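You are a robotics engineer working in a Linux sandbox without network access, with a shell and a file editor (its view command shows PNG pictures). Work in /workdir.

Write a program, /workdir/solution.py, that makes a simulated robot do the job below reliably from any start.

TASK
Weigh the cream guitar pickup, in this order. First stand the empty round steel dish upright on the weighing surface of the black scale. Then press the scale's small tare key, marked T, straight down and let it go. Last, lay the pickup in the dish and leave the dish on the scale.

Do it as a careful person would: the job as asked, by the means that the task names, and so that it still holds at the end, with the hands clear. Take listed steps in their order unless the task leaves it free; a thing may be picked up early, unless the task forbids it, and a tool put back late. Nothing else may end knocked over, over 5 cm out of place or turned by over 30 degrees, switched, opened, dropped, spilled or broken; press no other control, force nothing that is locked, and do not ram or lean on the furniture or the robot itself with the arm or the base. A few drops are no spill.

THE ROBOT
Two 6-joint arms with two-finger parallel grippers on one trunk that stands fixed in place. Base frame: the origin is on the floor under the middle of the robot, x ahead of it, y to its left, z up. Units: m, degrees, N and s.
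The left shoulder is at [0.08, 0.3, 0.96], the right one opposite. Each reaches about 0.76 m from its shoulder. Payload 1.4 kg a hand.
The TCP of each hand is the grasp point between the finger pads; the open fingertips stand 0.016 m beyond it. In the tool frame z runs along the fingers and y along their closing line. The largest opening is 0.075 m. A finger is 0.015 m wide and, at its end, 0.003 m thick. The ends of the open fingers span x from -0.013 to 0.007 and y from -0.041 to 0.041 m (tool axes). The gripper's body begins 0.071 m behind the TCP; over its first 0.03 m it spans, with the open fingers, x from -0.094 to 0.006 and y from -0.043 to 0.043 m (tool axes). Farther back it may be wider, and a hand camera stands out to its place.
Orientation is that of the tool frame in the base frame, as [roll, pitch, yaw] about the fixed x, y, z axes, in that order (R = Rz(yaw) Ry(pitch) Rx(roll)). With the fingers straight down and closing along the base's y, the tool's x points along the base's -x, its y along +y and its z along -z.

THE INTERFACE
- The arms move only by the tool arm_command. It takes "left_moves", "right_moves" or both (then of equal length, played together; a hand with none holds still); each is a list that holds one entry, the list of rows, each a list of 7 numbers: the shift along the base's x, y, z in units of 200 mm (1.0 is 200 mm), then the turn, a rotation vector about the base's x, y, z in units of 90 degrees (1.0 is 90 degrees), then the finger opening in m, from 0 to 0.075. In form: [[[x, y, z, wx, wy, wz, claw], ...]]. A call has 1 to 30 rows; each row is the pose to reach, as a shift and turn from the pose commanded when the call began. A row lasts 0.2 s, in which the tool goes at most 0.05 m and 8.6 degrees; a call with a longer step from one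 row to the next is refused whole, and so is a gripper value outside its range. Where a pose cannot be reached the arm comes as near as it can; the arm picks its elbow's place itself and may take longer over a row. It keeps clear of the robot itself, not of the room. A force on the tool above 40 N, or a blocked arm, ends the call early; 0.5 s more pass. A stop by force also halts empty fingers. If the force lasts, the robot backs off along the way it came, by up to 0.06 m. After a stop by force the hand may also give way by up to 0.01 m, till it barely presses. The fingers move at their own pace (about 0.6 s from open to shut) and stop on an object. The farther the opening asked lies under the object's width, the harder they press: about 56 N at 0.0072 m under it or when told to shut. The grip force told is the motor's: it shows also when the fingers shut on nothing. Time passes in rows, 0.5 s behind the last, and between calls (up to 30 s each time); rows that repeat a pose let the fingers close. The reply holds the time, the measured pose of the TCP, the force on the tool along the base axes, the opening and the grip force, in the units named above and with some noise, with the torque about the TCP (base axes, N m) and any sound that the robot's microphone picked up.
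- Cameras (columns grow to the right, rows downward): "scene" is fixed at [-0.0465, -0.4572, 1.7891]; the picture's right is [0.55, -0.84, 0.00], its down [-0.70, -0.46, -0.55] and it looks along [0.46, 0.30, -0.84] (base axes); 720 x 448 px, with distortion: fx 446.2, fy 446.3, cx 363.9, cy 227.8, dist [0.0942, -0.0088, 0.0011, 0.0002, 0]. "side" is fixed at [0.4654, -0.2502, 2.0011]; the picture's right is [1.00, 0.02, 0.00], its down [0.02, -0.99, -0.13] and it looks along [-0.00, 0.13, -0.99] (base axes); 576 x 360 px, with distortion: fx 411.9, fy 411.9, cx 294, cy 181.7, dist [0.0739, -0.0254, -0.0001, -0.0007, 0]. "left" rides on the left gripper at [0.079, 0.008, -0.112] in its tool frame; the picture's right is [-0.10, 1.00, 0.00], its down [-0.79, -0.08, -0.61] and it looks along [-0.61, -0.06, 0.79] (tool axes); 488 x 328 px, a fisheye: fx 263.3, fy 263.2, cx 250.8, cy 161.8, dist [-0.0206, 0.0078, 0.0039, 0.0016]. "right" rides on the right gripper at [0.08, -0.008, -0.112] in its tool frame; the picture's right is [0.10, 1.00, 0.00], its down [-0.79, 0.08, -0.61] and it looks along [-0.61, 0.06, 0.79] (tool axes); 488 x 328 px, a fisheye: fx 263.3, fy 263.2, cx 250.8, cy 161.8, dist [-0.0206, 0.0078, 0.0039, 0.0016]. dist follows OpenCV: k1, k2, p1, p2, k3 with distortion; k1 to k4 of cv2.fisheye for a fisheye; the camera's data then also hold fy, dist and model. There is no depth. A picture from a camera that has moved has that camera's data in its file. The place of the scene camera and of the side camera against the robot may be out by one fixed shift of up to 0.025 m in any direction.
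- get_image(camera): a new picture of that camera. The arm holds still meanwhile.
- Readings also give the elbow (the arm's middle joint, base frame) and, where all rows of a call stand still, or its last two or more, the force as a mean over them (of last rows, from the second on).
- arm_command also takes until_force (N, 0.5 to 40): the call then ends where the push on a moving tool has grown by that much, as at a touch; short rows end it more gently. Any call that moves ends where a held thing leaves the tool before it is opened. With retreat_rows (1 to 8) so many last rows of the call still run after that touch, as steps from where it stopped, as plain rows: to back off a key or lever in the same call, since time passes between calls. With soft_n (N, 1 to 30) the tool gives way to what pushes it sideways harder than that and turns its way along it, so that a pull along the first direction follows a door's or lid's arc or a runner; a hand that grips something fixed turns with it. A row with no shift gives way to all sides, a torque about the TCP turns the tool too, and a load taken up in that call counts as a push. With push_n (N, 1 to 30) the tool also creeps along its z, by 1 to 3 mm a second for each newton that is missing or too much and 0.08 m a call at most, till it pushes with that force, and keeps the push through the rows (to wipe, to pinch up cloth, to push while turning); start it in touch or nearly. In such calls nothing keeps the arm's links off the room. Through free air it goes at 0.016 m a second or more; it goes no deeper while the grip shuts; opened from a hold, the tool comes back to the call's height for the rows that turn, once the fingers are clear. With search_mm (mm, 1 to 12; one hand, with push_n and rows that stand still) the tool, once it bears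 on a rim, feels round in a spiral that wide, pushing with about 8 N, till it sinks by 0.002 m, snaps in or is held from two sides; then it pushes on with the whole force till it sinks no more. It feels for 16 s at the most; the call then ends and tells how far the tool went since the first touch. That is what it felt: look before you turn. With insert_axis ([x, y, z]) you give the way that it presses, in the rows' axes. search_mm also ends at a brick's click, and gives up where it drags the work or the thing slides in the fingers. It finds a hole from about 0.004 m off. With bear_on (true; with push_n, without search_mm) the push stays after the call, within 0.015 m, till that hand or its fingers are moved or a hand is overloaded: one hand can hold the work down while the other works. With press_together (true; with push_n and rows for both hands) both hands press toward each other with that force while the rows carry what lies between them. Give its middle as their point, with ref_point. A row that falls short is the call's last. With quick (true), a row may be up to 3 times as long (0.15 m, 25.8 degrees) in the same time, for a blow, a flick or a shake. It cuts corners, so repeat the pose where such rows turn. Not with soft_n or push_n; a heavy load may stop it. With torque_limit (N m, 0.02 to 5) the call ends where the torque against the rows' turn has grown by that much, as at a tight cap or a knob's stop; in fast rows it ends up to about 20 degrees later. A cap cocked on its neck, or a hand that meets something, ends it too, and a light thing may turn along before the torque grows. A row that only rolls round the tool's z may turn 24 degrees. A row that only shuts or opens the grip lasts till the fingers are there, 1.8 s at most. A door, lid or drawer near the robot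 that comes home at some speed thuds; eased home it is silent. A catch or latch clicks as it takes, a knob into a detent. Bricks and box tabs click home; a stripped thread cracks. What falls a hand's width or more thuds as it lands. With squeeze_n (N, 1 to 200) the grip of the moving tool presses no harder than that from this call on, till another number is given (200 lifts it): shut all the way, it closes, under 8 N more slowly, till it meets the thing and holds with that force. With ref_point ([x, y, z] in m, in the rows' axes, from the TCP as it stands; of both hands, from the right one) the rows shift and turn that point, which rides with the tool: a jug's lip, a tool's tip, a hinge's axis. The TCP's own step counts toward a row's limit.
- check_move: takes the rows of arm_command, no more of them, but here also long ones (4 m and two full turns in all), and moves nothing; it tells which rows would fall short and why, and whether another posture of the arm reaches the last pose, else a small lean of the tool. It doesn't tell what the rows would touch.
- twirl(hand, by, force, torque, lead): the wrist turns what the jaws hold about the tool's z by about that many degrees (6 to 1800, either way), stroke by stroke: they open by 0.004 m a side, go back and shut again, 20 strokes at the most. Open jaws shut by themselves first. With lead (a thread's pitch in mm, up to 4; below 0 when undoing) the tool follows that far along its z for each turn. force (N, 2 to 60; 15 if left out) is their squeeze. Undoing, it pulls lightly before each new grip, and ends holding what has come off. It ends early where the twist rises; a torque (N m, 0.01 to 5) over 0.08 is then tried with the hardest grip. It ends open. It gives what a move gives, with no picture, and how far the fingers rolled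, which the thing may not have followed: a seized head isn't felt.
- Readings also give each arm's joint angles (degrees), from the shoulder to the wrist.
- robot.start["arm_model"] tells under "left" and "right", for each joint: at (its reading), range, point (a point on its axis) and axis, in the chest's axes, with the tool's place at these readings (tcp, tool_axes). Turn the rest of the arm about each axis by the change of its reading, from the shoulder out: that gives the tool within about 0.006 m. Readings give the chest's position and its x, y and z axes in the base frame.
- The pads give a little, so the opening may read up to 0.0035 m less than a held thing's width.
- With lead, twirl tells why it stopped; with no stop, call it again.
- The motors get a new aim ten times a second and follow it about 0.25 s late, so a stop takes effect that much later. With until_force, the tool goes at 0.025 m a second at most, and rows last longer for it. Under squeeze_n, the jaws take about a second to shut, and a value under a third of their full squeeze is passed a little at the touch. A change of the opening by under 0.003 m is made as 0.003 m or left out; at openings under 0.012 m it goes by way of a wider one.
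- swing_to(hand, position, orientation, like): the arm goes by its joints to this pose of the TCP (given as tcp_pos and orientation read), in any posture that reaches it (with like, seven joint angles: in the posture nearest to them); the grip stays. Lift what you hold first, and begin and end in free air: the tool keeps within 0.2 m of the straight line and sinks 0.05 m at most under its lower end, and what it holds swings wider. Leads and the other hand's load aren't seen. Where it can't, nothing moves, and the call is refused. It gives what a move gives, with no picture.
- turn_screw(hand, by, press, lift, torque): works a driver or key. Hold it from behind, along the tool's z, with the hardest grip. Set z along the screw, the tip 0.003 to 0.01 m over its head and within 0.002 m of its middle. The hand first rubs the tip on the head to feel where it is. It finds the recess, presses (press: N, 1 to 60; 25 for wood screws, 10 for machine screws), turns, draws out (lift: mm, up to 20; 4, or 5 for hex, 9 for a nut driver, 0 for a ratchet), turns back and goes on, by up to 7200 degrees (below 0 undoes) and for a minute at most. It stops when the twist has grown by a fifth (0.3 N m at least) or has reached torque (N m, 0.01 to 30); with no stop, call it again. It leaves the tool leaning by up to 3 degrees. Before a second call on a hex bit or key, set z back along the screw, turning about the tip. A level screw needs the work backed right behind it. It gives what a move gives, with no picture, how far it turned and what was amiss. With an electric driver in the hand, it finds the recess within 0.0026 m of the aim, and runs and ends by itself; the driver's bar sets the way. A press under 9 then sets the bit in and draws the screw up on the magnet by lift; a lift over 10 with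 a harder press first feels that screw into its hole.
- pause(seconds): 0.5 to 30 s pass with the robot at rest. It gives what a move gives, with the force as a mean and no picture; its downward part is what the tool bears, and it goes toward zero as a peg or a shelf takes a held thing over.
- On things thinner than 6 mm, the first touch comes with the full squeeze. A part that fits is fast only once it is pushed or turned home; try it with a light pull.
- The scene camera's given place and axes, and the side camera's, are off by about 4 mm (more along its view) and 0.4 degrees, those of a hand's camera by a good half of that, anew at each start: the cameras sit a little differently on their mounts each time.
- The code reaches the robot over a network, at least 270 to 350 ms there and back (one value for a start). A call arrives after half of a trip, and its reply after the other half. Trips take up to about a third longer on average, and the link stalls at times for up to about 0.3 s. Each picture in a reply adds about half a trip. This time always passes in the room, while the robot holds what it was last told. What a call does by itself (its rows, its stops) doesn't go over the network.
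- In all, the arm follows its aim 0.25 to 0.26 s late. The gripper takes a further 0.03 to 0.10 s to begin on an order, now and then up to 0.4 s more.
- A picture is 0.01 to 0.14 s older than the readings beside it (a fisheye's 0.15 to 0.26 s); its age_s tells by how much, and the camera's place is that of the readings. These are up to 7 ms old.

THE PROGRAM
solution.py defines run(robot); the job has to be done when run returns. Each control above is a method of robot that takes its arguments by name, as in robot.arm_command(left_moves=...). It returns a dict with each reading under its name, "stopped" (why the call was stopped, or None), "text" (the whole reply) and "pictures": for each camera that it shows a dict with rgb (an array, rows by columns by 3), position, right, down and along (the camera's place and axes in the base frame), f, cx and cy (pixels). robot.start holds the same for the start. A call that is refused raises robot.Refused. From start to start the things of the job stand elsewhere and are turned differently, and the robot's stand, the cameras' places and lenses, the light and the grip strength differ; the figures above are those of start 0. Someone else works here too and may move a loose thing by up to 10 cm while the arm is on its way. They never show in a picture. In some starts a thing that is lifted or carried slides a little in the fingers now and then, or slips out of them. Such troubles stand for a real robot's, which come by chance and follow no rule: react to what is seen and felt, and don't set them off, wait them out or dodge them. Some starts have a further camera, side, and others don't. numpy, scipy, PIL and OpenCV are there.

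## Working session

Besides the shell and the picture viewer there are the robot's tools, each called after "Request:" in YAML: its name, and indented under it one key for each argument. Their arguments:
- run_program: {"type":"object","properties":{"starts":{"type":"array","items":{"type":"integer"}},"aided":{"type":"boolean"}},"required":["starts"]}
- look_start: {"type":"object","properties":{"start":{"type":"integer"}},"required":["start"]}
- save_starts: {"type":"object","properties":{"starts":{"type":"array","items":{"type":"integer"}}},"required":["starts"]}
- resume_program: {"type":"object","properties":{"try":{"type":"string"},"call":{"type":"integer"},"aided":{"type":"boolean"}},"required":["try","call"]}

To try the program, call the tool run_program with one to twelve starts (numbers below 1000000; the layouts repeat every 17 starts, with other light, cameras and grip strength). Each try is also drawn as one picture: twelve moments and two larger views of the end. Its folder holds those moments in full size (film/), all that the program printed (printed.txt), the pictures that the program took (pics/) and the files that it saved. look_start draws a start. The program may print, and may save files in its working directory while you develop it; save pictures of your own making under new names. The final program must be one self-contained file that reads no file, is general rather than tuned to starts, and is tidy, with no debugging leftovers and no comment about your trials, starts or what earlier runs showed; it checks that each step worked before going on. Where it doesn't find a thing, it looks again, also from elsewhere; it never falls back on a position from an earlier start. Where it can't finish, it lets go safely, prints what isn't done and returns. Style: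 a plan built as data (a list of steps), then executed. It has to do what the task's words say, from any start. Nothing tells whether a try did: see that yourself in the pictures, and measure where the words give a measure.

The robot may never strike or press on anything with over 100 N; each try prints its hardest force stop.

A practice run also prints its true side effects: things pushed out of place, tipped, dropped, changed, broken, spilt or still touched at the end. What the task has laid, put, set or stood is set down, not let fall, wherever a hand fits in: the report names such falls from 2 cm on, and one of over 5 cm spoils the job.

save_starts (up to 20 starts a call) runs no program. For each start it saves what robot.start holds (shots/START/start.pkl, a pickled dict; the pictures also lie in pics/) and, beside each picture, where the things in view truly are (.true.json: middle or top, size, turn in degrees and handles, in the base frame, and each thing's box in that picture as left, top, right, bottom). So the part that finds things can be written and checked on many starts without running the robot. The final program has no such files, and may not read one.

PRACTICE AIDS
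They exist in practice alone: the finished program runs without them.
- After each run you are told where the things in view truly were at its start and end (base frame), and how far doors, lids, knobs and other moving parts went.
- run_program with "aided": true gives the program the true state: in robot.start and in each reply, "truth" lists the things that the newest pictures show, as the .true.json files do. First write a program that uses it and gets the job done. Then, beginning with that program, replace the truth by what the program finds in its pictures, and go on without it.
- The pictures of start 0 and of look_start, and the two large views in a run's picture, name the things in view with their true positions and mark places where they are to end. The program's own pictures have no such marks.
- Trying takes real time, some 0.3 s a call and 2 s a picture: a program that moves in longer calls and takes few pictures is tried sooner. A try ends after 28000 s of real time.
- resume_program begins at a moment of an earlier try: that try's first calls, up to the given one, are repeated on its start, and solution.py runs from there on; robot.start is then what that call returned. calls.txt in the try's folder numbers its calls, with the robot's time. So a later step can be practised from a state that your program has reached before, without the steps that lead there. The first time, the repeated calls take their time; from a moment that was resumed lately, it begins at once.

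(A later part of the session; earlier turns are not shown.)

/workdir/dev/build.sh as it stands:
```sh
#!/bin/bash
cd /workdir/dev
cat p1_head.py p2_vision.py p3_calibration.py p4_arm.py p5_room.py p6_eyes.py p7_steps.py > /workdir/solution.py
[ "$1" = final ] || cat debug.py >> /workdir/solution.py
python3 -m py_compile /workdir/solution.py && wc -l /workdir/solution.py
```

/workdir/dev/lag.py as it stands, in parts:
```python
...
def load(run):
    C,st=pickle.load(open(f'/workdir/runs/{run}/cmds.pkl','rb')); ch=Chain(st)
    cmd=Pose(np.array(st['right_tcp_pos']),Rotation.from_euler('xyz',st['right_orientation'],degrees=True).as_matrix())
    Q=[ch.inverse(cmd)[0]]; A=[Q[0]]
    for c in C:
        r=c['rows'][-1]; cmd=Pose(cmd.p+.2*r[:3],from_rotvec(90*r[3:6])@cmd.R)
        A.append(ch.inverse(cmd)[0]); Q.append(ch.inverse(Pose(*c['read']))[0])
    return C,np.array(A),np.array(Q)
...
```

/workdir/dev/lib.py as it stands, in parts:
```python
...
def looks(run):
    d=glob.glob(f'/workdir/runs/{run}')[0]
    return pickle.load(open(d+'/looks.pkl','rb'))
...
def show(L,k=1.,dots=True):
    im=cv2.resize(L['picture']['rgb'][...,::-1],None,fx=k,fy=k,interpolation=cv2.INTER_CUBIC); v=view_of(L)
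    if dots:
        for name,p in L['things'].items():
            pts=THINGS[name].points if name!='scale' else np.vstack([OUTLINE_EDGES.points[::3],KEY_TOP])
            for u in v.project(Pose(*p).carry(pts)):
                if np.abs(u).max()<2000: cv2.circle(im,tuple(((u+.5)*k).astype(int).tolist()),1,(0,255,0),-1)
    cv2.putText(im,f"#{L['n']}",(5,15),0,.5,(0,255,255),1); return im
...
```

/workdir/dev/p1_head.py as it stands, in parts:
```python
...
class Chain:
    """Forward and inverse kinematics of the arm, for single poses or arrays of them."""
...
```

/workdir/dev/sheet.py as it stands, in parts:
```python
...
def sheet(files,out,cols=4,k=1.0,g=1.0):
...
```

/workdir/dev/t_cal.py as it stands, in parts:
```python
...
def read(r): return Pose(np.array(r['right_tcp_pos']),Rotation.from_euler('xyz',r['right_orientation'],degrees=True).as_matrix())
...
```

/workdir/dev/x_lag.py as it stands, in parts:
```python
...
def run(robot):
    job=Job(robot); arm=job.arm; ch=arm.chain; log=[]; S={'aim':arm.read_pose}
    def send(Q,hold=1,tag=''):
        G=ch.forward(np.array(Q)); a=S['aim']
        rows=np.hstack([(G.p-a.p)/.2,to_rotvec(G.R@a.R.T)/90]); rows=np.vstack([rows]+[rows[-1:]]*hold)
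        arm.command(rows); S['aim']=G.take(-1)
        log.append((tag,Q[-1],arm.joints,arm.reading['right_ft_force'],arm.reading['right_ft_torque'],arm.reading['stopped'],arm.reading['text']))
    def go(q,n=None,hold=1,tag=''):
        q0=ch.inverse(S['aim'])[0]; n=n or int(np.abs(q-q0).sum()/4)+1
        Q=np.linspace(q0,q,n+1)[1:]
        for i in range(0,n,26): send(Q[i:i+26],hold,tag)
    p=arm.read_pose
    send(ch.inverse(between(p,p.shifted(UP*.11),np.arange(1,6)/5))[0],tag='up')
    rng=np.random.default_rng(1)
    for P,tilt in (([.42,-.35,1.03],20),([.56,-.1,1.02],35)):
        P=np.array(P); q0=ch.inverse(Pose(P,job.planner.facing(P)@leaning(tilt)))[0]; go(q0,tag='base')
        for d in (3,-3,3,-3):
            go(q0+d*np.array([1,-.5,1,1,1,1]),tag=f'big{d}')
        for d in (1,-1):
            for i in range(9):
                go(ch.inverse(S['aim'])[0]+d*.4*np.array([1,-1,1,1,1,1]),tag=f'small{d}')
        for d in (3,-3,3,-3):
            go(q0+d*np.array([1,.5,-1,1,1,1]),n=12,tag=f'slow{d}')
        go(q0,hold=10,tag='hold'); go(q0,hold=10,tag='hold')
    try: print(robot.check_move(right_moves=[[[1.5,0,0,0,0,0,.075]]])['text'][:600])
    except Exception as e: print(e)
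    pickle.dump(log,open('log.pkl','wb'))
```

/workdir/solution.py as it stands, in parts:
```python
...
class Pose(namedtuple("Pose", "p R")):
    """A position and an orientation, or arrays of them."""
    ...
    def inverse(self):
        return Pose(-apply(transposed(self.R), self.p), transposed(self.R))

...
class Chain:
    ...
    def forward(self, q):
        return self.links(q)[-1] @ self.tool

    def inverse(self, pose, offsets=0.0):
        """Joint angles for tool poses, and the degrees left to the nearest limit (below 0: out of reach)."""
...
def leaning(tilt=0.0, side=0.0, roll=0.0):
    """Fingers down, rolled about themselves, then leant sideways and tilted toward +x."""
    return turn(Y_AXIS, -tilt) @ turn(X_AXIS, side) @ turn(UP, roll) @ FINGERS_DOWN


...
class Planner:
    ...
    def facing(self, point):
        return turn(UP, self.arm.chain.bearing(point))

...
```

```bash
cd /workdir/dev; python3 - <<'E'
from lag import *
np.set_printoptions(precision=1,floatmode='fixed',sign=' ')
for run,lo,hi in (('007_start27',30,45),('007_start4',26,42)):
    C,A,Q=load(run)
    for c,a,q in zip(C,A[1:],Q[1:]):
        if lo<=c['n']<=hi: print(c['n'],c['rows'][-1][:6]*[200,200,200,90,90,90],'aim',a[1:4],'q',q[1:4],np.array(c['joints'])[[1,3,4]],c['F'],c['T'],round(c['gap']*1e3))
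E
grep -n "short" ../runs/007_start27/calls.txt | head; sed -n 40,46p ../runs/007_start27/calls.txt | cut -c1-250
```

```text
30 [-1.0 -0.0 -7.9  0.4  1.0 -0.3] aim [ 49.5  43.9  66.0] q [ 48.8  44.3  65.6] [ 48.8  44.3  65.5] [-6.6, 2.2, -1.5] [0.0, -0.05, 0.03] 40
31 [-1.2 -0.1 -4.2  0.1  0.4 -0.1] aim [ 49.5  44.8  65.5] q [ 49.0  44.3  65.6] [ 49.1  44.2  65.6] [0.9, -0.7, 1.3] [0.02, 0.0, -0.02] 40
32 [ 0.0  0.0  0.0  0.0  0.0  0.0] aim [ 49.5  44.8  65.5] q [ 49.1  42.9  67.0] [ 49.1  42.9  66.9] [-3.2, 0.5, 1.7] [-0.06, -0.1, 0.09] 2
33 [-4.3  8.4 39.7  0.0 -0.0  0.0] aim [ 51.4  31.9  76.7] q [ 52.2  32.6  78.1] [ 52.2  32.7  78.0] [-7.0, 2.2, -5.0] [0.07, 0.04, 0.0] 2
34 [ 9.0  0.2 25.1 -1.2 -3.7 -0.0] aim [ 52.4  25.3  78.6] q [ 54.0  25.1  75.2] [ 54.0  25.2  75.2] [-9.8, 2.1, -9.2] [-0.28, -0.68, 0.05] 2
35 [-19.8  10.0  -3.9   1.9   4.3  -0.1] aim [ 51.1  26.9  83.1] q [ 53.8  27.1  77.6] [ 53.9  26.9  77.7] [7.1, -4.0, -4.2] [-0.28, -0.66, 0.02] 2
36 [-7.5  3.4  9.4  0.5  0.4 -0.2] aim [ 50.6  25.4  85.8] q [ 51.5  24.6  76.6] [ 51.5  24.6  76.6] [-9.2, 2.5, -9.2] [-0.5, -1.23, -0.02] 2
37 [-15.1   5.7 -28.3   2.4   6.2   0.4] aim [ 51.3  29.5  87.5] q [ 53.3  30.7  79.6] [ 53.3  30.6  79.6] [7.6, -3.5, -4.3] [-0.38, -0.92, -0.02] 2
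39 [-12.3 365.5  16.1   1.0  -9.7  30.9] aim [ 33.9  58.0  71.1] q [ 34.7  58.2  73.2] [ 34.8  58.2  73.1] [-5.5, -3.5, -5.7] [-0.01, 0.1, 0.02] 2
40 [36.8 -9.7 -4.6  1.5 -7.8 -0.5] aim [ 32.6  64.3  57.5] q [ 34.8  63.8  60.9] [ 34.8  63.8  60.9] [5.5, 3.7, 0.3] [0.02, 0.2, -0.01] 2
41 [ 2.6 -2.6 11.7  0.2 -1.9  0.1] aim [ 31.2  64.5  56.5] q [ 33.8  64.2  60.2] [ 33.8  64.2  60.2] [4.9, 2.9, -2.8] [-0.04, 0.16, -0.02] 2
42 [ 1.2  1.1  4.6  0.5 -0.8 -0.3] aim [ 30.9  64.3  56.3] q [ 33.1  64.9  59.5] [ 33.2  64.8  59.5] [1.6, 0.7, -3.5] [-0.03, 0.13, -0.03] 2
43 [ 0.1  2.9  1.8  0.4 -0.0  0.0] aim [ 31.2  63.5  56.8] q [ 33.0  64.4  59.7] [ 33.1  64.3  59.7] [-0.3, -1.2, -4.6] [-0.07, 0.19, 0.0] 2
45 [ 3.9  4.6 -9.5 -0.2  0.8  0.1] aim [ 33.2  62.1  57.1] q [ 33.4  63.7  59.4] [ 33.4  63.7  59.4] [-5.3, -3.5, -5.1] [-0.07, 0.19, -0.02] 2
26 [ 0.0  0.0  0.0  0.0  0.0  0.0] aim [ 38.0  65.6  64.1] q [ 37.7  64.9  64.0] [ 37.7  64.8  64.1] [-2.2, -0.2, 1.4] [0.02, -0.17, -0.01] 3
27 [-3.9  7.8 40.0 -0.0 -0.0  0.0] aim [ 37.8  56.7  73.5] q [ 38.4  57.7  75.1] [ 38.5  57.6  75.2] [-6.0, -0.5, -5.2] [-0.01, 0.15, -0.02] 3
28 [14.3  0.2 18.1 -0.5 -4.6 -0.7] aim [ 37.2  54.7  71.7] q [ 38.4  56.4  73.6] [ 38.5  56.3  73.6] [-2.7, -0.9, -3.7] [0.08, 0.24, 0.0] 3
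29 [ 2.8 -1.9  9.8 -0.4 -1.7 -0.7] aim [ 36.7  53.9  71.7] q [ 38.5  54.7  73.9] [ 38.5  54.8  73.8] [-2.9, 0.0, -5.4] [0.05, 0.18, 0.0] 3
31 [-33.7 295.2  -3.7   0.5  -4.6  34.4] aim [ 38.3  53.7  65.2] q [ 38.2  56.1  66.7] [ 38.3  55.9  66.8] [-6.3, -5.2, -6.5] [-0.02, 0.12, 0.01] 3
32 [-0.3  9.7 -6.9 -0.7  0.9  0.3] aim [ 41.2  50.0  67.5] q [ 41.2  52.4  69.1] [ 41.2  52.4  69.1] [-5.0, -4.6, -6.2] [-0.05, 0.16, 0.04] 3
34 [ 8.4 -1.5 -7.9  0.2 -0.4 -0.3] aim [ 42.1  50.5  65.4] q [ 42.3  52.2  67.6] [ 42.5  51.9  67.7] [-10.3, -6.4, -7.5] [-0.02, 0.16, 0.01] 3
35 [ 0.8 -2.0 -1.7 -0.0  0.1 -0.1] aim [ 42.0  51.1  65.0] q [ 42.4  52.1  67.2] [ 42.4  52.1  67.2] [0.7, 1.2, -1.0] [-0.1, 0.18, -0.02] 3
36 [-1.4 -1.1 -1.6 -0.1  0.3 -0.0] aim [ 41.8  51.7  64.9] q [ 42.8  52.1  67.8] [ 42.9  51.9  67.9] [-5.9, -3.7, -4.3] [-0.06, 0.16, 0.0] 3
37 [ 0.4  0.2  2.6  0.4 -0.5 -0.0] aim [ 41.2  52.4  64.2] q [ 42.7  52.8  66.7] [ 42.8  52.6  66.8] [4.0, 2.6, -1.5] [-0.16, 0.21, -0.03] 3
38 [-1.8 -0.1  4.3  0.0 -0.1  0.1] aim [ 40.7  52.3  64.7] q [ 42.8  52.7  67.0] [ 42.8  52.7  66.9] [4.7, 2.8, -2.6] [-0.1, 0.12, 0.03] 3
39 [-0.9 -0.6 -3.4  0.1 -0.3  0.1] aim [ 39.7  54.9  62.7] q [ 41.2  56.4  64.4] [ 41.3  56.2  64.5] [2.2, 1.3, -2.9] [-0.02, 0.17, 0.06] 3
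40 [ 1.6  0.1  0.2 -0.1  0.2  0.0] aim [ 40.4  53.6  63.4] q [ 41.2  55.8  64.9] [ 41.3  55.7  64.9] [-3.7, -1.6, -4.7] [-0.05, 0.17, -0.04] 3
41 [ 1.4  0.6 -1.9 -0.1  0.2  0.1] aim [ 41.0  53.0  63.5] q [ 41.4  54.3  65.5] [ 41.4  54.3  65.6] [-5.9, -3.5, -5.1] [-0.08, 0.1, -0.01] 3
42 [-1.2  0.0 -8.1 -0.5  0.6 -0.1] aim [ 41.3  54.0  63.0] q [ 42.2  54.3  65.6] [ 42.2  54.3  65.6] [-3.9, -1.1, -3.0] [-0.06, 0.18, 0.03] 3
40 89.6 s arm_command
41 91.0 s arm_command
42 92.4 s arm_command
43 93.8 s arm_command
44 94.1 s get_image
45 96.1 s arm_command
46 97.5 s arm_command
```

```bash
cd /workdir/dev; ls ../runs/007_start27/film; python3 - <<'E'
from lag import *
C,st=pickle.load(open('/workdir/runs/007_start27/cmds.pkl','rb')); ch=Chain(st)
np.set_printoptions(precision=3)
print(ch.points,ch.axes,ch.low,ch.high,ch.at,ch.tool)
Ls={L['n']:L for L in looks('007_start27')}
fs=sorted(glob.glob('/workdir/runs/007_start27/film/*'))
ims=[cv2.imread(fs[i]) for i in (3,4)]+[show(Ls[n],1.3,False) for n in (23,38)]
sheet(ims,'../view/s.png',2,1.3 if ims[0].shape[1]<700 else 1)
E
```

```text
00_0s.png
01_22s.png
02_37s.png
03_56s.png
04_73s.png
05_94s.png
06_104s.png
07_124s.png
08_148s.png
09_178s.png
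10_200s.png
11_227s.png
[[ 0.06  -0.3    0.919]
 [ 0.07  -0.317  0.96 ]
 [ 0.126 -0.414  1.199]
 [ 0.246 -0.622  1.122]
 [ 0.266 -0.656  1.047]
 [ 0.245 -0.622  1.013]] [[ 0.     0.     1.   ]
 [ 0.866  0.501  0.   ]
 [ 0.866  0.501  0.   ]
 [ 0.866  0.501  0.   ]
 [-0.5    0.866  0.009]
 [-0.015  0.002 -1.   ]] [-148.  -88.    2.  -88.    2. -118.] [173. 118. 175.  88. 178. 118.] [-59.97  25.1   96.44  58.97  90.68 -59.89] Pose(p=array([ 0.2  , -0.621,  0.882]), R=array([[-1.   ,  0.001, -0.015],
       [ 0.001,  1.   ,  0.002],
       [ 0.015,  0.002, -1.   ]]))
```

View /workdir/view/s.png

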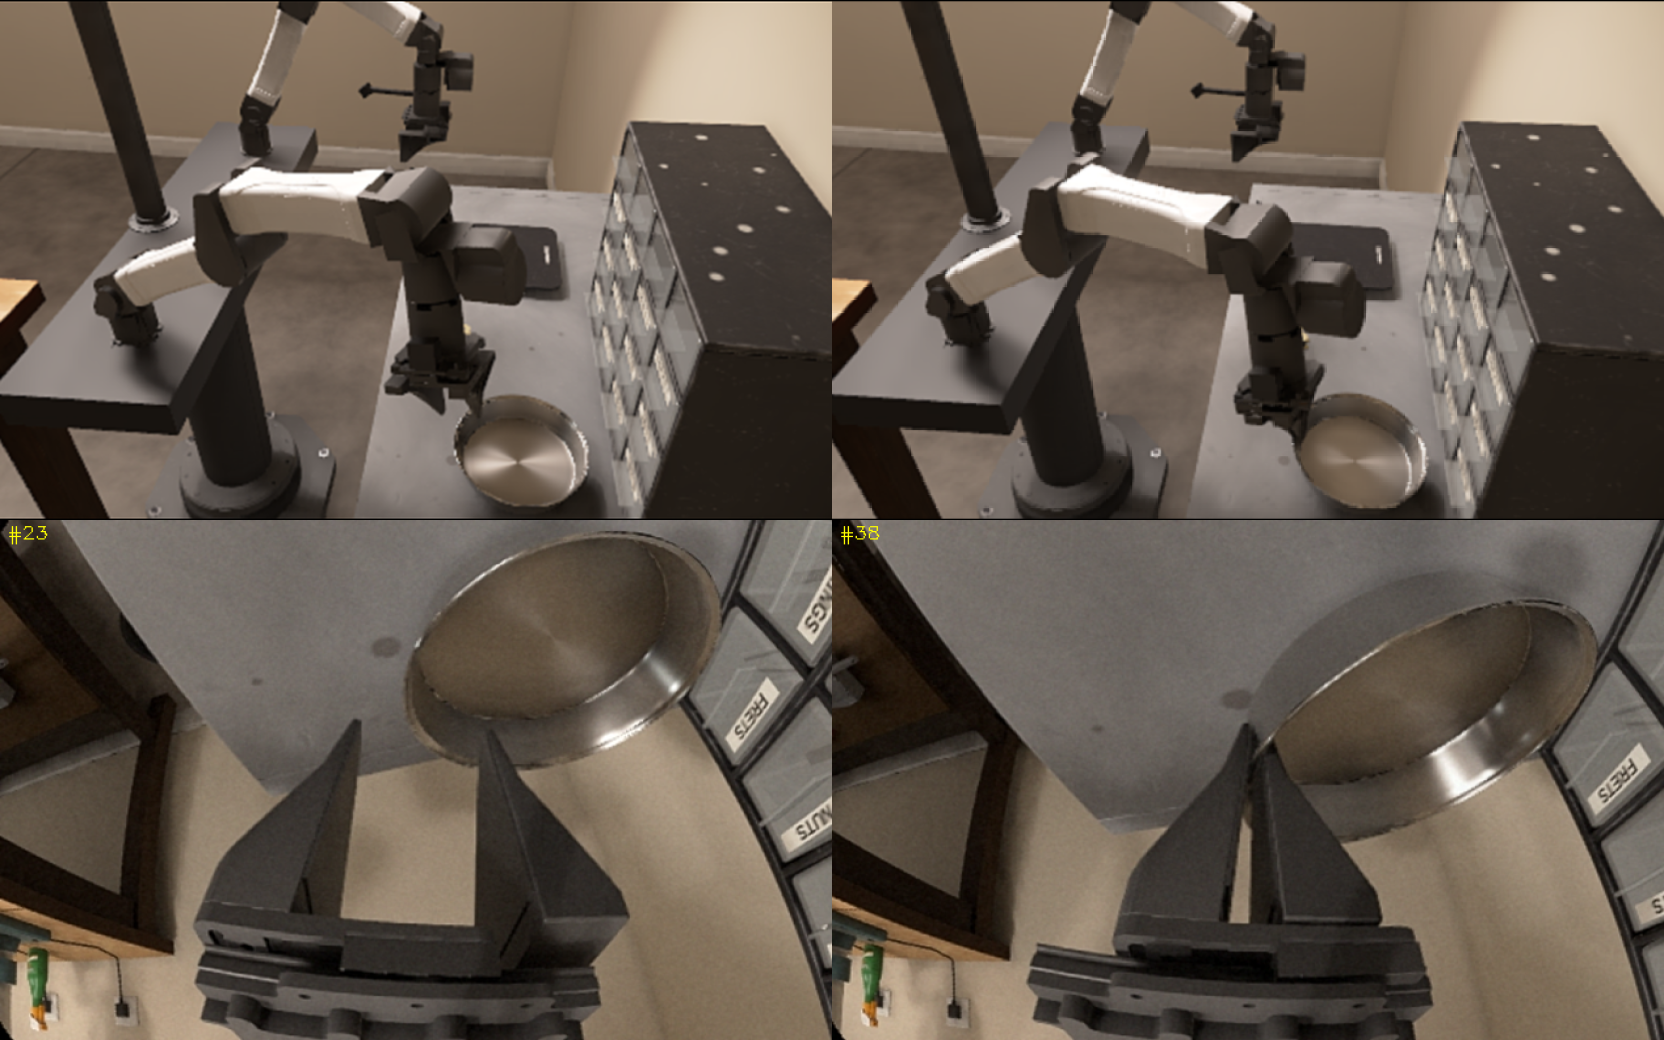

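```bash
cd /workdir/dev; python3 - <<'E'
s=open('x_lag.py').read()
s=s[:s.index("    rng=np.random")]+'''    P=np.array([.42,-.35,1.03]); go(ch.inverse(Pose(P,job.planner.facing(P)@leaning(20)))[0],tag='base')
    for q4,q5,q6 in ((55,90,0),(80,107,82)):
        for q3 in (45,36,32,29,26,23,20,17,14,23,32,45):
            go(np.array([30,66-q4*.12-q3*.5-(8 if q4>60 else 0),q3,q4,q5,q6],float),tag=f'e{q3}')
    for q4 in (80,83,86,88,90,80):
        go(np.array([30,25,55,q4,107,82],float),tag=f'w{q4}')
    pickle.dump(log,open('log.pkl','wb'))
'''
open('x_lag2.py','w').write(s)
E
./build.sh final; cat x_lag2.py >> ../solution.py; python3 - <<'E'
import sys; sys.path.insert(0,'/workdir/dev')
from lib import *
import kin
ch=Chain(kin.load(6)[0])
for q4,q5,q6 in ((55,90,0),(80,107,82)):
    for q3 in (45,14): print(ch.forward(np.array([30,66-q4*.12-q3*.5-(8 if q4>60 else 0),q3,q4,q5,q6],float)).p)
print(ch.forward(np.array([30,25,55,90,107,82.])).p)
E
```

```text
1127 /workdir/solution.py
[ 0.53 -0.03  1.06]
[0.59 0.01 1.11]
[ 0.46 -0.08  1.12]
[ 0.52 -0.04  1.17]
[ 0.41 -0.11  1.06]
```

Request:
run_program:
  starts: [6]
  aided: true

```text
start 6: the program ran to its end; ended at 66 s after 34 calls; force stops 0; side effects: none; picture: runs/009_start6/film.png
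truly, at the start (base frame, m): steel parts dish middle [0.628, -0.339, 0.921], turned -91.0 degrees; bench scale pan top [0.608, 0.014, 0.918], turned -90.0 degrees; bench scale tare button middle [0.504, -0.041, 0.919], slid to -0.0 (shut 0.0, open 0.002); cream humbucker pickup middle [0.692, -0.163, 0.909], turned -100.0 degrees; parts dish top [0.628, -0.339, 0.914], turned -91.0 degrees; bench scale middle [0.59, 0.014, 0.909], turned -90.0 degrees; bottom left parts cabinet drawer middle [0.813, -0.264, 0.929], slid to 0.0 (shut 0.0, open 0.125); bottom second parts cabinet drawer middle [0.813, -0.361, 0.929], slid to 0.0 (shut 0.0, open 0.125); third left parts cabinet drawer middle [0.813, -0.264, 1.002], slid to 0.0 (shut 0.0, open 0.125); third second parts cabinet drawer middle [0.813, -0.361, 1.002], slid to 0.0 (shut 0.0, open 0.125); right cupboard door middle [0.457, -0.425, 0.47], turned to 0.0 degrees (shut 0.0, open 105.0); tremolo spring middle [0.8, -0.482, 0.916], turned -171.0 degrees; spare bridge post middle [0.8, -0.459, 0.995], turned -171.0 degrees; tremolo spring middle [0.812, -0.458, 0.916], turned -180.0 degrees; bottom third parts cabinet drawer middle [0.813, -0.458, 0.929], slid to 0.0 (shut 0.0, open 0.125); spare bridge post middle [0.812, -0.435, 0.995], turned 180.0 degrees
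truly, at the end (base frame, m): steel parts dish middle [0.628, -0.339, 0.921], turned -91.0 degrees; bench scale pan top [0.608, 0.014, 0.918], turned -90.0 degrees; bench scale tare button middle [0.504, -0.041, 0.919], slid to -0.0 (shut 0.0, open 0.002); cream humbucker pickup middle [0.692, -0.163, 0.909], turned -100.0 degrees; parts dish top [0.628, -0.339, 0.914], turned -91.0 degrees; bench scale middle [0.59, 0.014, 0.909], turned -90.0 degrees; black control knob middle [0.794, -0.265, 0.993], turned -180.0 degrees; second left parts cabinet drawer middle [0.813, -0.264, 1.075], slid to 0.0 (shut 0.0, open 0.125); lid middle [0.81, 0.084, 1.11], turned -180.0 degrees; water bottle middle [0.81, 0.084, 1.006], turned -180.0 degrees; third left parts cabinet drawer middle [0.813, -0.264, 1.002], slid to 0.0 (shut 0.0, open 0.125); top left parts cabinet drawer middle [0.813, -0.264, 1.148], slid to 0.0 (shut 0.0, open 0.125); bottom left parts cabinet drawer middle [0.813, -0.264, 0.929], slid to 0.0 (shut 0.0, open 0.125); potentiometer middle [0.794, -0.362, 1.073], turned 180.0 degrees
truly, parts that move: bench scale tare button slides from 0 (shut) to 2 (open) mm: -0 at the start, -0 to -0 on the way, -0 at the end; bottom left parts cabinet drawer slides from 0 (shut) to 125 (open) mm: 0 at the start, 0 to 0 on the way, 0 at the end; bottom second parts cabinet drawer slides from 0 (shut) to 125 (open) mm: 0 at the start, 0 to 0 on the way, 0 at the end; third left parts cabinet drawer slides from 0 (shut) to 125 (open) mm: 0 at the start, 0 to 0 on the way, 0 at the end; third second parts cabinet drawer slides from 0 (shut) to 125 (open) mm: 0 at the start, 0 to 0 on the way, 0 at the end; right cupboard door turns from 0 (shut) to 105 (open) degrees: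 0 at the start, 0 to 0 on the way, 0 at the end; bottom third parts cabinet drawer slides from 0 (shut) to 125 (open) mm: 0 at the start, 0 to 0 on the way, 0 at the end; second left parts cabinet drawer slides from 0 (shut) to 125 (open) mm: 0 at the start, 0 to 0 on the way, 0 at the end
```

```bash
cd /workdir/runs/009_start6; python3 - <<'E'
import pickle,numpy as np
np.set_printoptions(linewidth=220,suppress=True,precision=1,floatmode='fixed',sign=' ')
L=pickle.load(open('log.pkl','rb'))
for tag,qc,q,F,T,st,txt in L:
    ex=[l for l in txt.split('\n') if not l.startswith(('left_','right_','chest','time','right joints'))]
    print(f'{tag:5s}',qc[1:4],qc-q,st or '',ex)
E
```

```text
up    [ 24.9  70.7  84.0] [ 0.1 -0.1 -0.2  0.2 -0.0  0.0]  []
base  [ 12.2  79.5  68.3] [-0.4 -0.8  0.5 -0.6 -0.1  0.1]  []
e45   [ 35.1  47.5  55.9] [ 0.1  0.2  0.2 -0.6 -0.1 -0.2]  []
e45   [ 36.9  45.0  55.0] [ 0.3  0.9 -0.6 -0.0  0.1 -0.1]  []
e36   [ 41.4  36.0  55.0] [ 0.1  1.3 -1.7  0.6 -0.3  0.0]  []
e32   [ 43.4  32.0  55.0] [ 0.1  0.7 -1.1  0.5 -0.2  0.0]  []
e29   [ 44.9  29.0  55.0] [ 0.1  0.8 -0.7  0.2 -0.1  0.1]  []
e26   [ 46.4  26.0  55.0] [ 0.2  0.6 -1.1  0.6 -0.1  0.0]  []
e23   [ 47.9  23.0  55.0] [ 0.1 -2.0  5.0 -2.3 -0.2 -0.0]  []
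e20   [ 49.4  20.0  55.0] [ 0.1 -2.2  4.1 -2.5 -0.2  0.2]  []
e17   [ 50.9  17.0  55.0] [ 0.2  0.1 -1.7  0.5 -0.1  0.1]  []
e14   [ 52.4  14.0  55.0] [ 0.1  0.0 -1.6  0.4 -0.2  0.1]  []
e23   [ 47.9  23.0  55.0] [ 0.1 -0.7  1.3 -0.9  0.1  0.1]  []
e32   [ 43.4  32.0  55.0] [ 0.1 -0.8  0.1  0.1 -0.0 -0.0]  []
e45   [ 36.9  45.0  55.0] [ 0.1 -0.5 -0.3 -0.1  0.1 -0.0]  []
e45   [ 28.5  45.0  74.1] [ 0.1 -0.7  0.1  0.2  0.3  0.7]  []
e45   [ 25.9  45.0  80.0] [ 0.1 -0.6 -0.6  0.2  0.4  0.4]  []
e36   [ 30.4  36.0  80.0] [ 0.1  0.9 -0.8 -0.1  0.1 -0.0]  []
e32   [ 32.4  32.0  80.0] [ 0.0 -0.8  2.3 -1.4 -0.0  0.1]  []
e29   [ 33.9  29.0  80.0] [ 0.1 -0.1  0.2 -0.1  0.0  0.1]  []
e26   [ 35.4  26.0  80.0] [-0.0 -0.8  1.9 -1.1  0.0 -0.1]  []
e23   [ 36.9  23.0  80.0] [ 0.0 -1.7  2.7 -1.8 -0.0 -0.0]  []
e20   [ 38.4  20.0  80.0] [ 0.1  0.3  0.3 -0.8  0.0 -0.0]  []
e17   [ 39.9  17.0  80.0] [-0.1  0.5  0.0 -0.4 -0.1 -0.0]  []
e14   [ 41.4  14.0  80.0] [ 0.0  1.8 -2.6  0.8 -0.1 -0.1]  []
e23   [ 36.9  23.0  80.0] [ 0.1  0.2 -1.6  0.7  0.0  0.0]  []
e32   [ 32.4  32.0  80.0] [ 0.1 -2.1  2.9 -1.7  0.1 -0.1]  []
e45   [ 25.9  45.0  80.0] [ 0.1 -1.1  1.1 -0.7  0.1 -0.1]  []
w80   [ 25.0  55.0  80.0] [-0.0 -0.3 -0.4  0.2  0.1 -0.1]  []
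w83   [ 25.0  55.0  83.0] [-0.2 -0.3 -0.1 -0.2  0.2 -0.1]  []
w86   [ 25.0  55.0  86.0] [-0.1 -0.2 -0.1  0.1  0.2 -0.0]  []
w88   [ 25.0  55.0  88.0] [-0.0  0.0 -0.5  0.5  0.2 -0.0]  []
w90   [ 25.0  55.0  90.0] [-0.1  0.5 -1.9  2.7  0.2 -0.1]  ['right hand out of reach, approached as far as the arm can: row 1 (row 1: joint 4 at its end (1 is at the shoulder); short by 0.006 m and 2.0 degrees)']
w80   [ 25.0  55.0  80.0] [ 0.1  0.5 -1.7  2.4  0.1 -0.1]  []
```

```bash
cd /workdir/dev; wc -l *.py; cat build.sh; cat p1_head.py
```

```text
    33 cam.py
    93 core0.py
    85 debug.py
    22 errm.py
    35 explore2.py
    31 explore_head.py
    38 fing.py
    48 fing2.py
    37 kin.py
    23 lag.py
    29 lib.py
    19 mount.py
    12 o1.py
    10 o2.py
    22 o3.py
   217 p1_head.py
   216 p2_vision.py
   131 p3_calibration.py
   126 p4_arm.py
   208 p5_room.py
   107 p6_eyes.py
   122 p7_steps.py
    17 reach1.py
    71 sfit.py
    14 sheet.py
    31 t_cal.py
    18 t_fixed.py
    25 t_plan.py
    24 tri.py
    28 x_lag.py
    21 x_lag2.py
     8 z1.py
    32 z2.py
  1953 total
#!/bin/bash
cd /workdir/dev
cat p1_head.py p2_vision.py p3_calibration.py p4_arm.py p5_room.py p6_eyes.py p7_steps.py > /workdir/solution.py
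[ "$1" = final ] || cat debug.py >> /workdir/solution.py
python3 -m py_compile /workdir/solution.py && wc -l /workdir/solution.py
"""Weigh the guitar pickup: dish onto the scale, press the tare key, pickup into the dish.

The fixed cameras give a first idea of where things are; the hand camera measures them.
The scale serves as a calibration target for the arm, whose readings are some degrees off.
Tool poses are chosen from candidates by reach and clearance. PLAN, at the end, lists the steps.
Lengths are in metres, angles in degrees; a thing's pose is that of the middle of its foot.
"""
import copy
from collections import namedtuple

import cv2
import numpy as np
from scipy.spatial.transform import Rotation

HAND = "right"
FIXED_CAMERAS = ("scene", "side")
BENCH_HEIGHT = 0.90  # nominal; the calibration measures it
BENCH_MIDDLE, BENCH_HALF = np.array([0.60, -0.22, BENCH_HEIGHT]), np.array([0.22, 0.42])  # where to search
WAITING_PLACE = np.array([0.40, -0.35, 1.03])  # of the hand, in front of the bench
NEAR_DEPTH = 0.62  # up to here the bench's front is free

# The scale, with x from its display toward its back.
SCALE_HALF = np.array([0.110, 0.085])
SCALE_HEIGHT = 0.018
SCALE_CORNER = 0.020
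DISPLAY_MIDDLE = np.array([-0.0861, 0.0, SCALE_HEIGHT])
DISPLAY_HALF = np.array([0.01235, 0.0308])
KEY_TOP = np.array([-0.086, -0.055, SCALE_HEIGHT + 0.003])
PAN_MIDDLE = np.array([0.018, 0.0, SCALE_HEIGHT])

# The dish, a flared bowl on a narrower foot, as circles of (radius, height).
DISH_RIM, DISH_FLOOR, DISH_FOOT = np.array([[0.0735, 0.042], [0.063, 0.012], [0.045, 0.0]])
DISH_WALL = np.array([0.0705, 0.042])  # the wall's top, under the rim's lip
DISH_FLARE = np.degrees(np.arctan2(*(DISH_WALL - DISH_FLOOR)))
DISH_INSIDE = 0.014  # the height at which a thing lies in it

PICKUP_HALF = np.array([0.034, 0.018])
PICKUP_HEIGHT = 0.018
PICKUP_TABS = 0.0415  # from the middle to the end of a mounting tab
POLE_PITCH = 0.0102

# The hand, in tool axes. A finger's y counts outward from its pad.
WIDE_OPEN = 0.075
FINGER_BACK = np.array([[0.007, 0.0023, 0.0134], [0.007, 0.0069, -0.0124], [0.007, 0.0253, -0.057]])
FINGER_FRONT = np.array([[-0.0077, 0.0, 0.0134], [-0.0481, 0.0, -0.045]])
FINGER_SECTIONS = [((-0.006, 0.007), (0, 0.003), (0.016,)), ((-0.026, 0.007), (0, 0.007), (-0.0124,)),
                   ((-0.056, 0.007), (0, 0.025), (-0.057,))]
FINGERTIP = np.array([0.005, 0.0, 0.016])
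BODY = (-0.094, -0.044, 0.006), (-0.055, 0, 0.055), (-0.057, -0.10)
CAMERA = (0.066, 0.096), (-0.023, 0.007), (-0.10, -0.13)
CAMERA_STALK = (0.02, 0.04), (-0.015, 0.01), (-0.10, -0.13)
WRIST = (-0.15, -0.08, -0.01), (-0.035, 0.035), (-0.14, -0.21)  # does not roll with the tool

# How the things are handled.
DISH_OPENING, DISH_HOVER, DISH_CARRY = 0.04, 0.05, 0.04
KEY_HOVER = 0.04
PICKUP_OPENING, PICKUP_RELEASE, PICKUP_HOVER = 0.058, 0.046, 0.05
PICKUP_GRIP_HEIGHT = 0.004  # of the fingertips over the pickup's foot
DISH_CLEARING = DISH_RIM[1] - DISH_INSIDE + 0.02

UP = np.array([0.0, 0.0, 1.0])
X_AXIS, Y_AXIS = np.array([1.0, 0.0, 0.0]), np.array([0.0, 1.0, 0.0])
FINGERS_DOWN = np.diag([-1.0, 1.0, -1.0])


class Trouble(Exception):
    """A step did not work out."""


# ---------------------------------------------------------------- geometry

def unit(v):
    v = np.asarray(v, float)
    return v / np.maximum(np.linalg.norm(v, axis=-1, keepdims=True), 1e-12)


def turn(axis, degrees):
    """Rotation matrices about one axis, for one angle or an array of angles."""
    x, y, z = unit(axis)
    k = np.array([[0, -z, y], [z, 0, -x], [-y, x, 0]])
    a = np.radians(degrees)[..., None, None]
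    return np.eye(3) + np.sin(a) * k + (1 - np.cos(a)) * (k @ k)


def from_rotvec(degrees):
    return Rotation.from_rotvec(degrees, degrees=True).as_matrix()


def to_rotvec(R):
    return Rotation.from_matrix(R).as_rotvec(degrees=True)


def apply(R, v):
    return (R @ np.asarray(v, float)[..., None])[..., 0]


def transposed(R):
    return np.swapaxes(R, -1, -2)


def angle_about(axis, a, b):
    """The signed angle that turns a to b about the axis."""
    return np.degrees(np.arctan2(np.cross(a, b) @ axis, (a * b).sum(-1) - (a @ axis) * (b @ axis)))


def wrapped(degrees, period=360.0):
    return (degrees + period / 2) % period - period / 2


def flat_distance(a, b):
    return np.linalg.norm((a - b)[..., :2], axis=-1)


def grid(*axes):
    """Every combination of the given values, as one flat array for each axis."""
    return [values.ravel() for values in np.meshgrid(*(np.array(a, float) for a in axes), indexing="ij")]


class Pose(namedtuple("Pose", "p R")):
    """A position and an orientation, or arrays of them."""

    def __matmul__(self, other):
        return Pose(self.at(other.p), self.R @ other.R)

    def at(self, point):
        return self.p + apply(self.R, point)

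    def carry(self, points):
        """A whole set of points as each pose places it."""
        return self.p[..., None, :] + points @ transposed(self.R)

    def local(self, points):
        return (points - self.p) @ self.R

    def inverse(self):
        return Pose(-apply(transposed(self.R), self.p), transposed(self.R))

    def shifted(self, by):
        p = self.p + by
        return Pose(p, np.broadcast_to(self.R, p.shape + (3,)))

    def take(self, index):
        return Pose(self.p[index], self.R[index])

    @property
    def yaw(self):
        return np.degrees(np.arctan2(self.R[..., 1, 0], self.R[..., 0, 0]))

    @property
    def tilt(self):
        return np.degrees(np.arccos(np.clip(self.R[..., 2, 2], -1, 1)))


def standing(x, y, z, yaw):
    x, y, z, yaw = np.broadcast_arrays(x, y, z, yaw)
    return Pose(np.stack([x, y, z], -1).astype(float), turn(UP, yaw))


def offset(six):
    """The pose made of a shift and a rotation vector."""
    return Pose(six[..., :3], from_rotvec(six[..., 3:]))


class Chain:
    """Forward and inverse kinematics of the arm, for single poses or arrays of them."""

    def __init__(self, start):
        model = start["arm_model"][HAND]
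        chest, axes = np.array(start["chest position"]), np.array(start["chest axes"])
        used = [i for i, axis in enumerate(model["axis"]) if np.linalg.norm(axis) > 0.5]
        self.at = np.array(model["at"])[used]
        self.low, self.high = np.array(model["range"])[used].T
        self.points = chest + np.array(model["point"])[used] @ axes
        self.axes = unit(np.array(model["axis"])[used] @ axes)
        self.tool = Pose(chest + np.array(model["tcp"]) @ axes,
                         from_rotvec(to_rotvec((np.array(model["tool_axes"]) @ axes).T)))
        self.wrist = self.points[5] + self.axes[5] * ((self.points[4] - self.points[5]) @ self.axes[5])

    def bearing(self, point):
        """The direction in which a point lies from the arm's foot."""
        return angle_about(UP, X_AXIS, point - self.points[0])

    def links(self, q):
        """The motion of each link from the model's posture to the joint angles q."""
        moved = [Pose(np.zeros(3), np.eye(3))]
        for i, (point, axis) in enumerate(zip(self.points, self.axes)):
            step = turn(axis, q[..., i] - self.at[i])
            moved.append(moved[-1] @ Pose(point - apply(step, point), step))
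        return moved[1:]

    def forward(self, q):
        return self.links(q)[-1] @ self.tool

    def inverse(self, pose, offsets=0.0):
        """Joint angles for tool poses, and the degrees left to the nearest limit (below 0: out of reach)."""
        pt, ax = self.points, self.axes
        total = pose.R @ self.tool.R.T
        wrist = pose.p + apply(total, self.wrist - self.tool.p) - pt[0]
        swing = angle_about(ax[0], self.wrist - pt[0], wrist)
        back = turn(ax[0], -swing)
        total, wrist = back @ total, apply(back, wrist) + pt[0]
        along = apply(total, ax[5])
        rest = angle_about(ax[4], ax[1], ax[5])
        yaw = np.sign(rest) * np.degrees(np.arccos(np.clip(along @ ax[1], -1, 1))) - rest
        pitch = angle_about(ax[1], apply(turn(ax[4], yaw), ax[5]), along)
        pitched = turn(ax[1], pitch)
        roll = angle_about(ax[5], ax[4], apply(transposed(pitched @ turn(ax[4], yaw)) @ total, ax[4]))
        span = wrist - apply(pitched, self.wrist - pt[3]) - pt[1]
        upper, lower = pt[2] - pt[1], pt[3] - pt[2]
        u, v = np.linalg.norm(upper), np.linalg.norm(lower)
        cosine = ((span * span).sum(-1) - u * u - v * v) / (2 * u * v)
        bend, bent = np.degrees(np.arccos(np.clip(cosine, -1, 1))), angle_about(ax[1], upper, lower)
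        elbow = np.sign(bent) * bend - bent
        shoulder = angle_about(ax[1], upper + apply(turn(ax[1], elbow), lower), span)
        q = wrapped(self.at + np.stack([swing, shoulder, elbow, pitch - shoulder - elbow, yaw, roll], -1) - offsets)
        spare = np.minimum(q - self.low, self.high - q).min(-1)
        return q, np.minimum(spare, np.where(cosine < 1, bend / 4, 1 - cosine - 1e-3))
```

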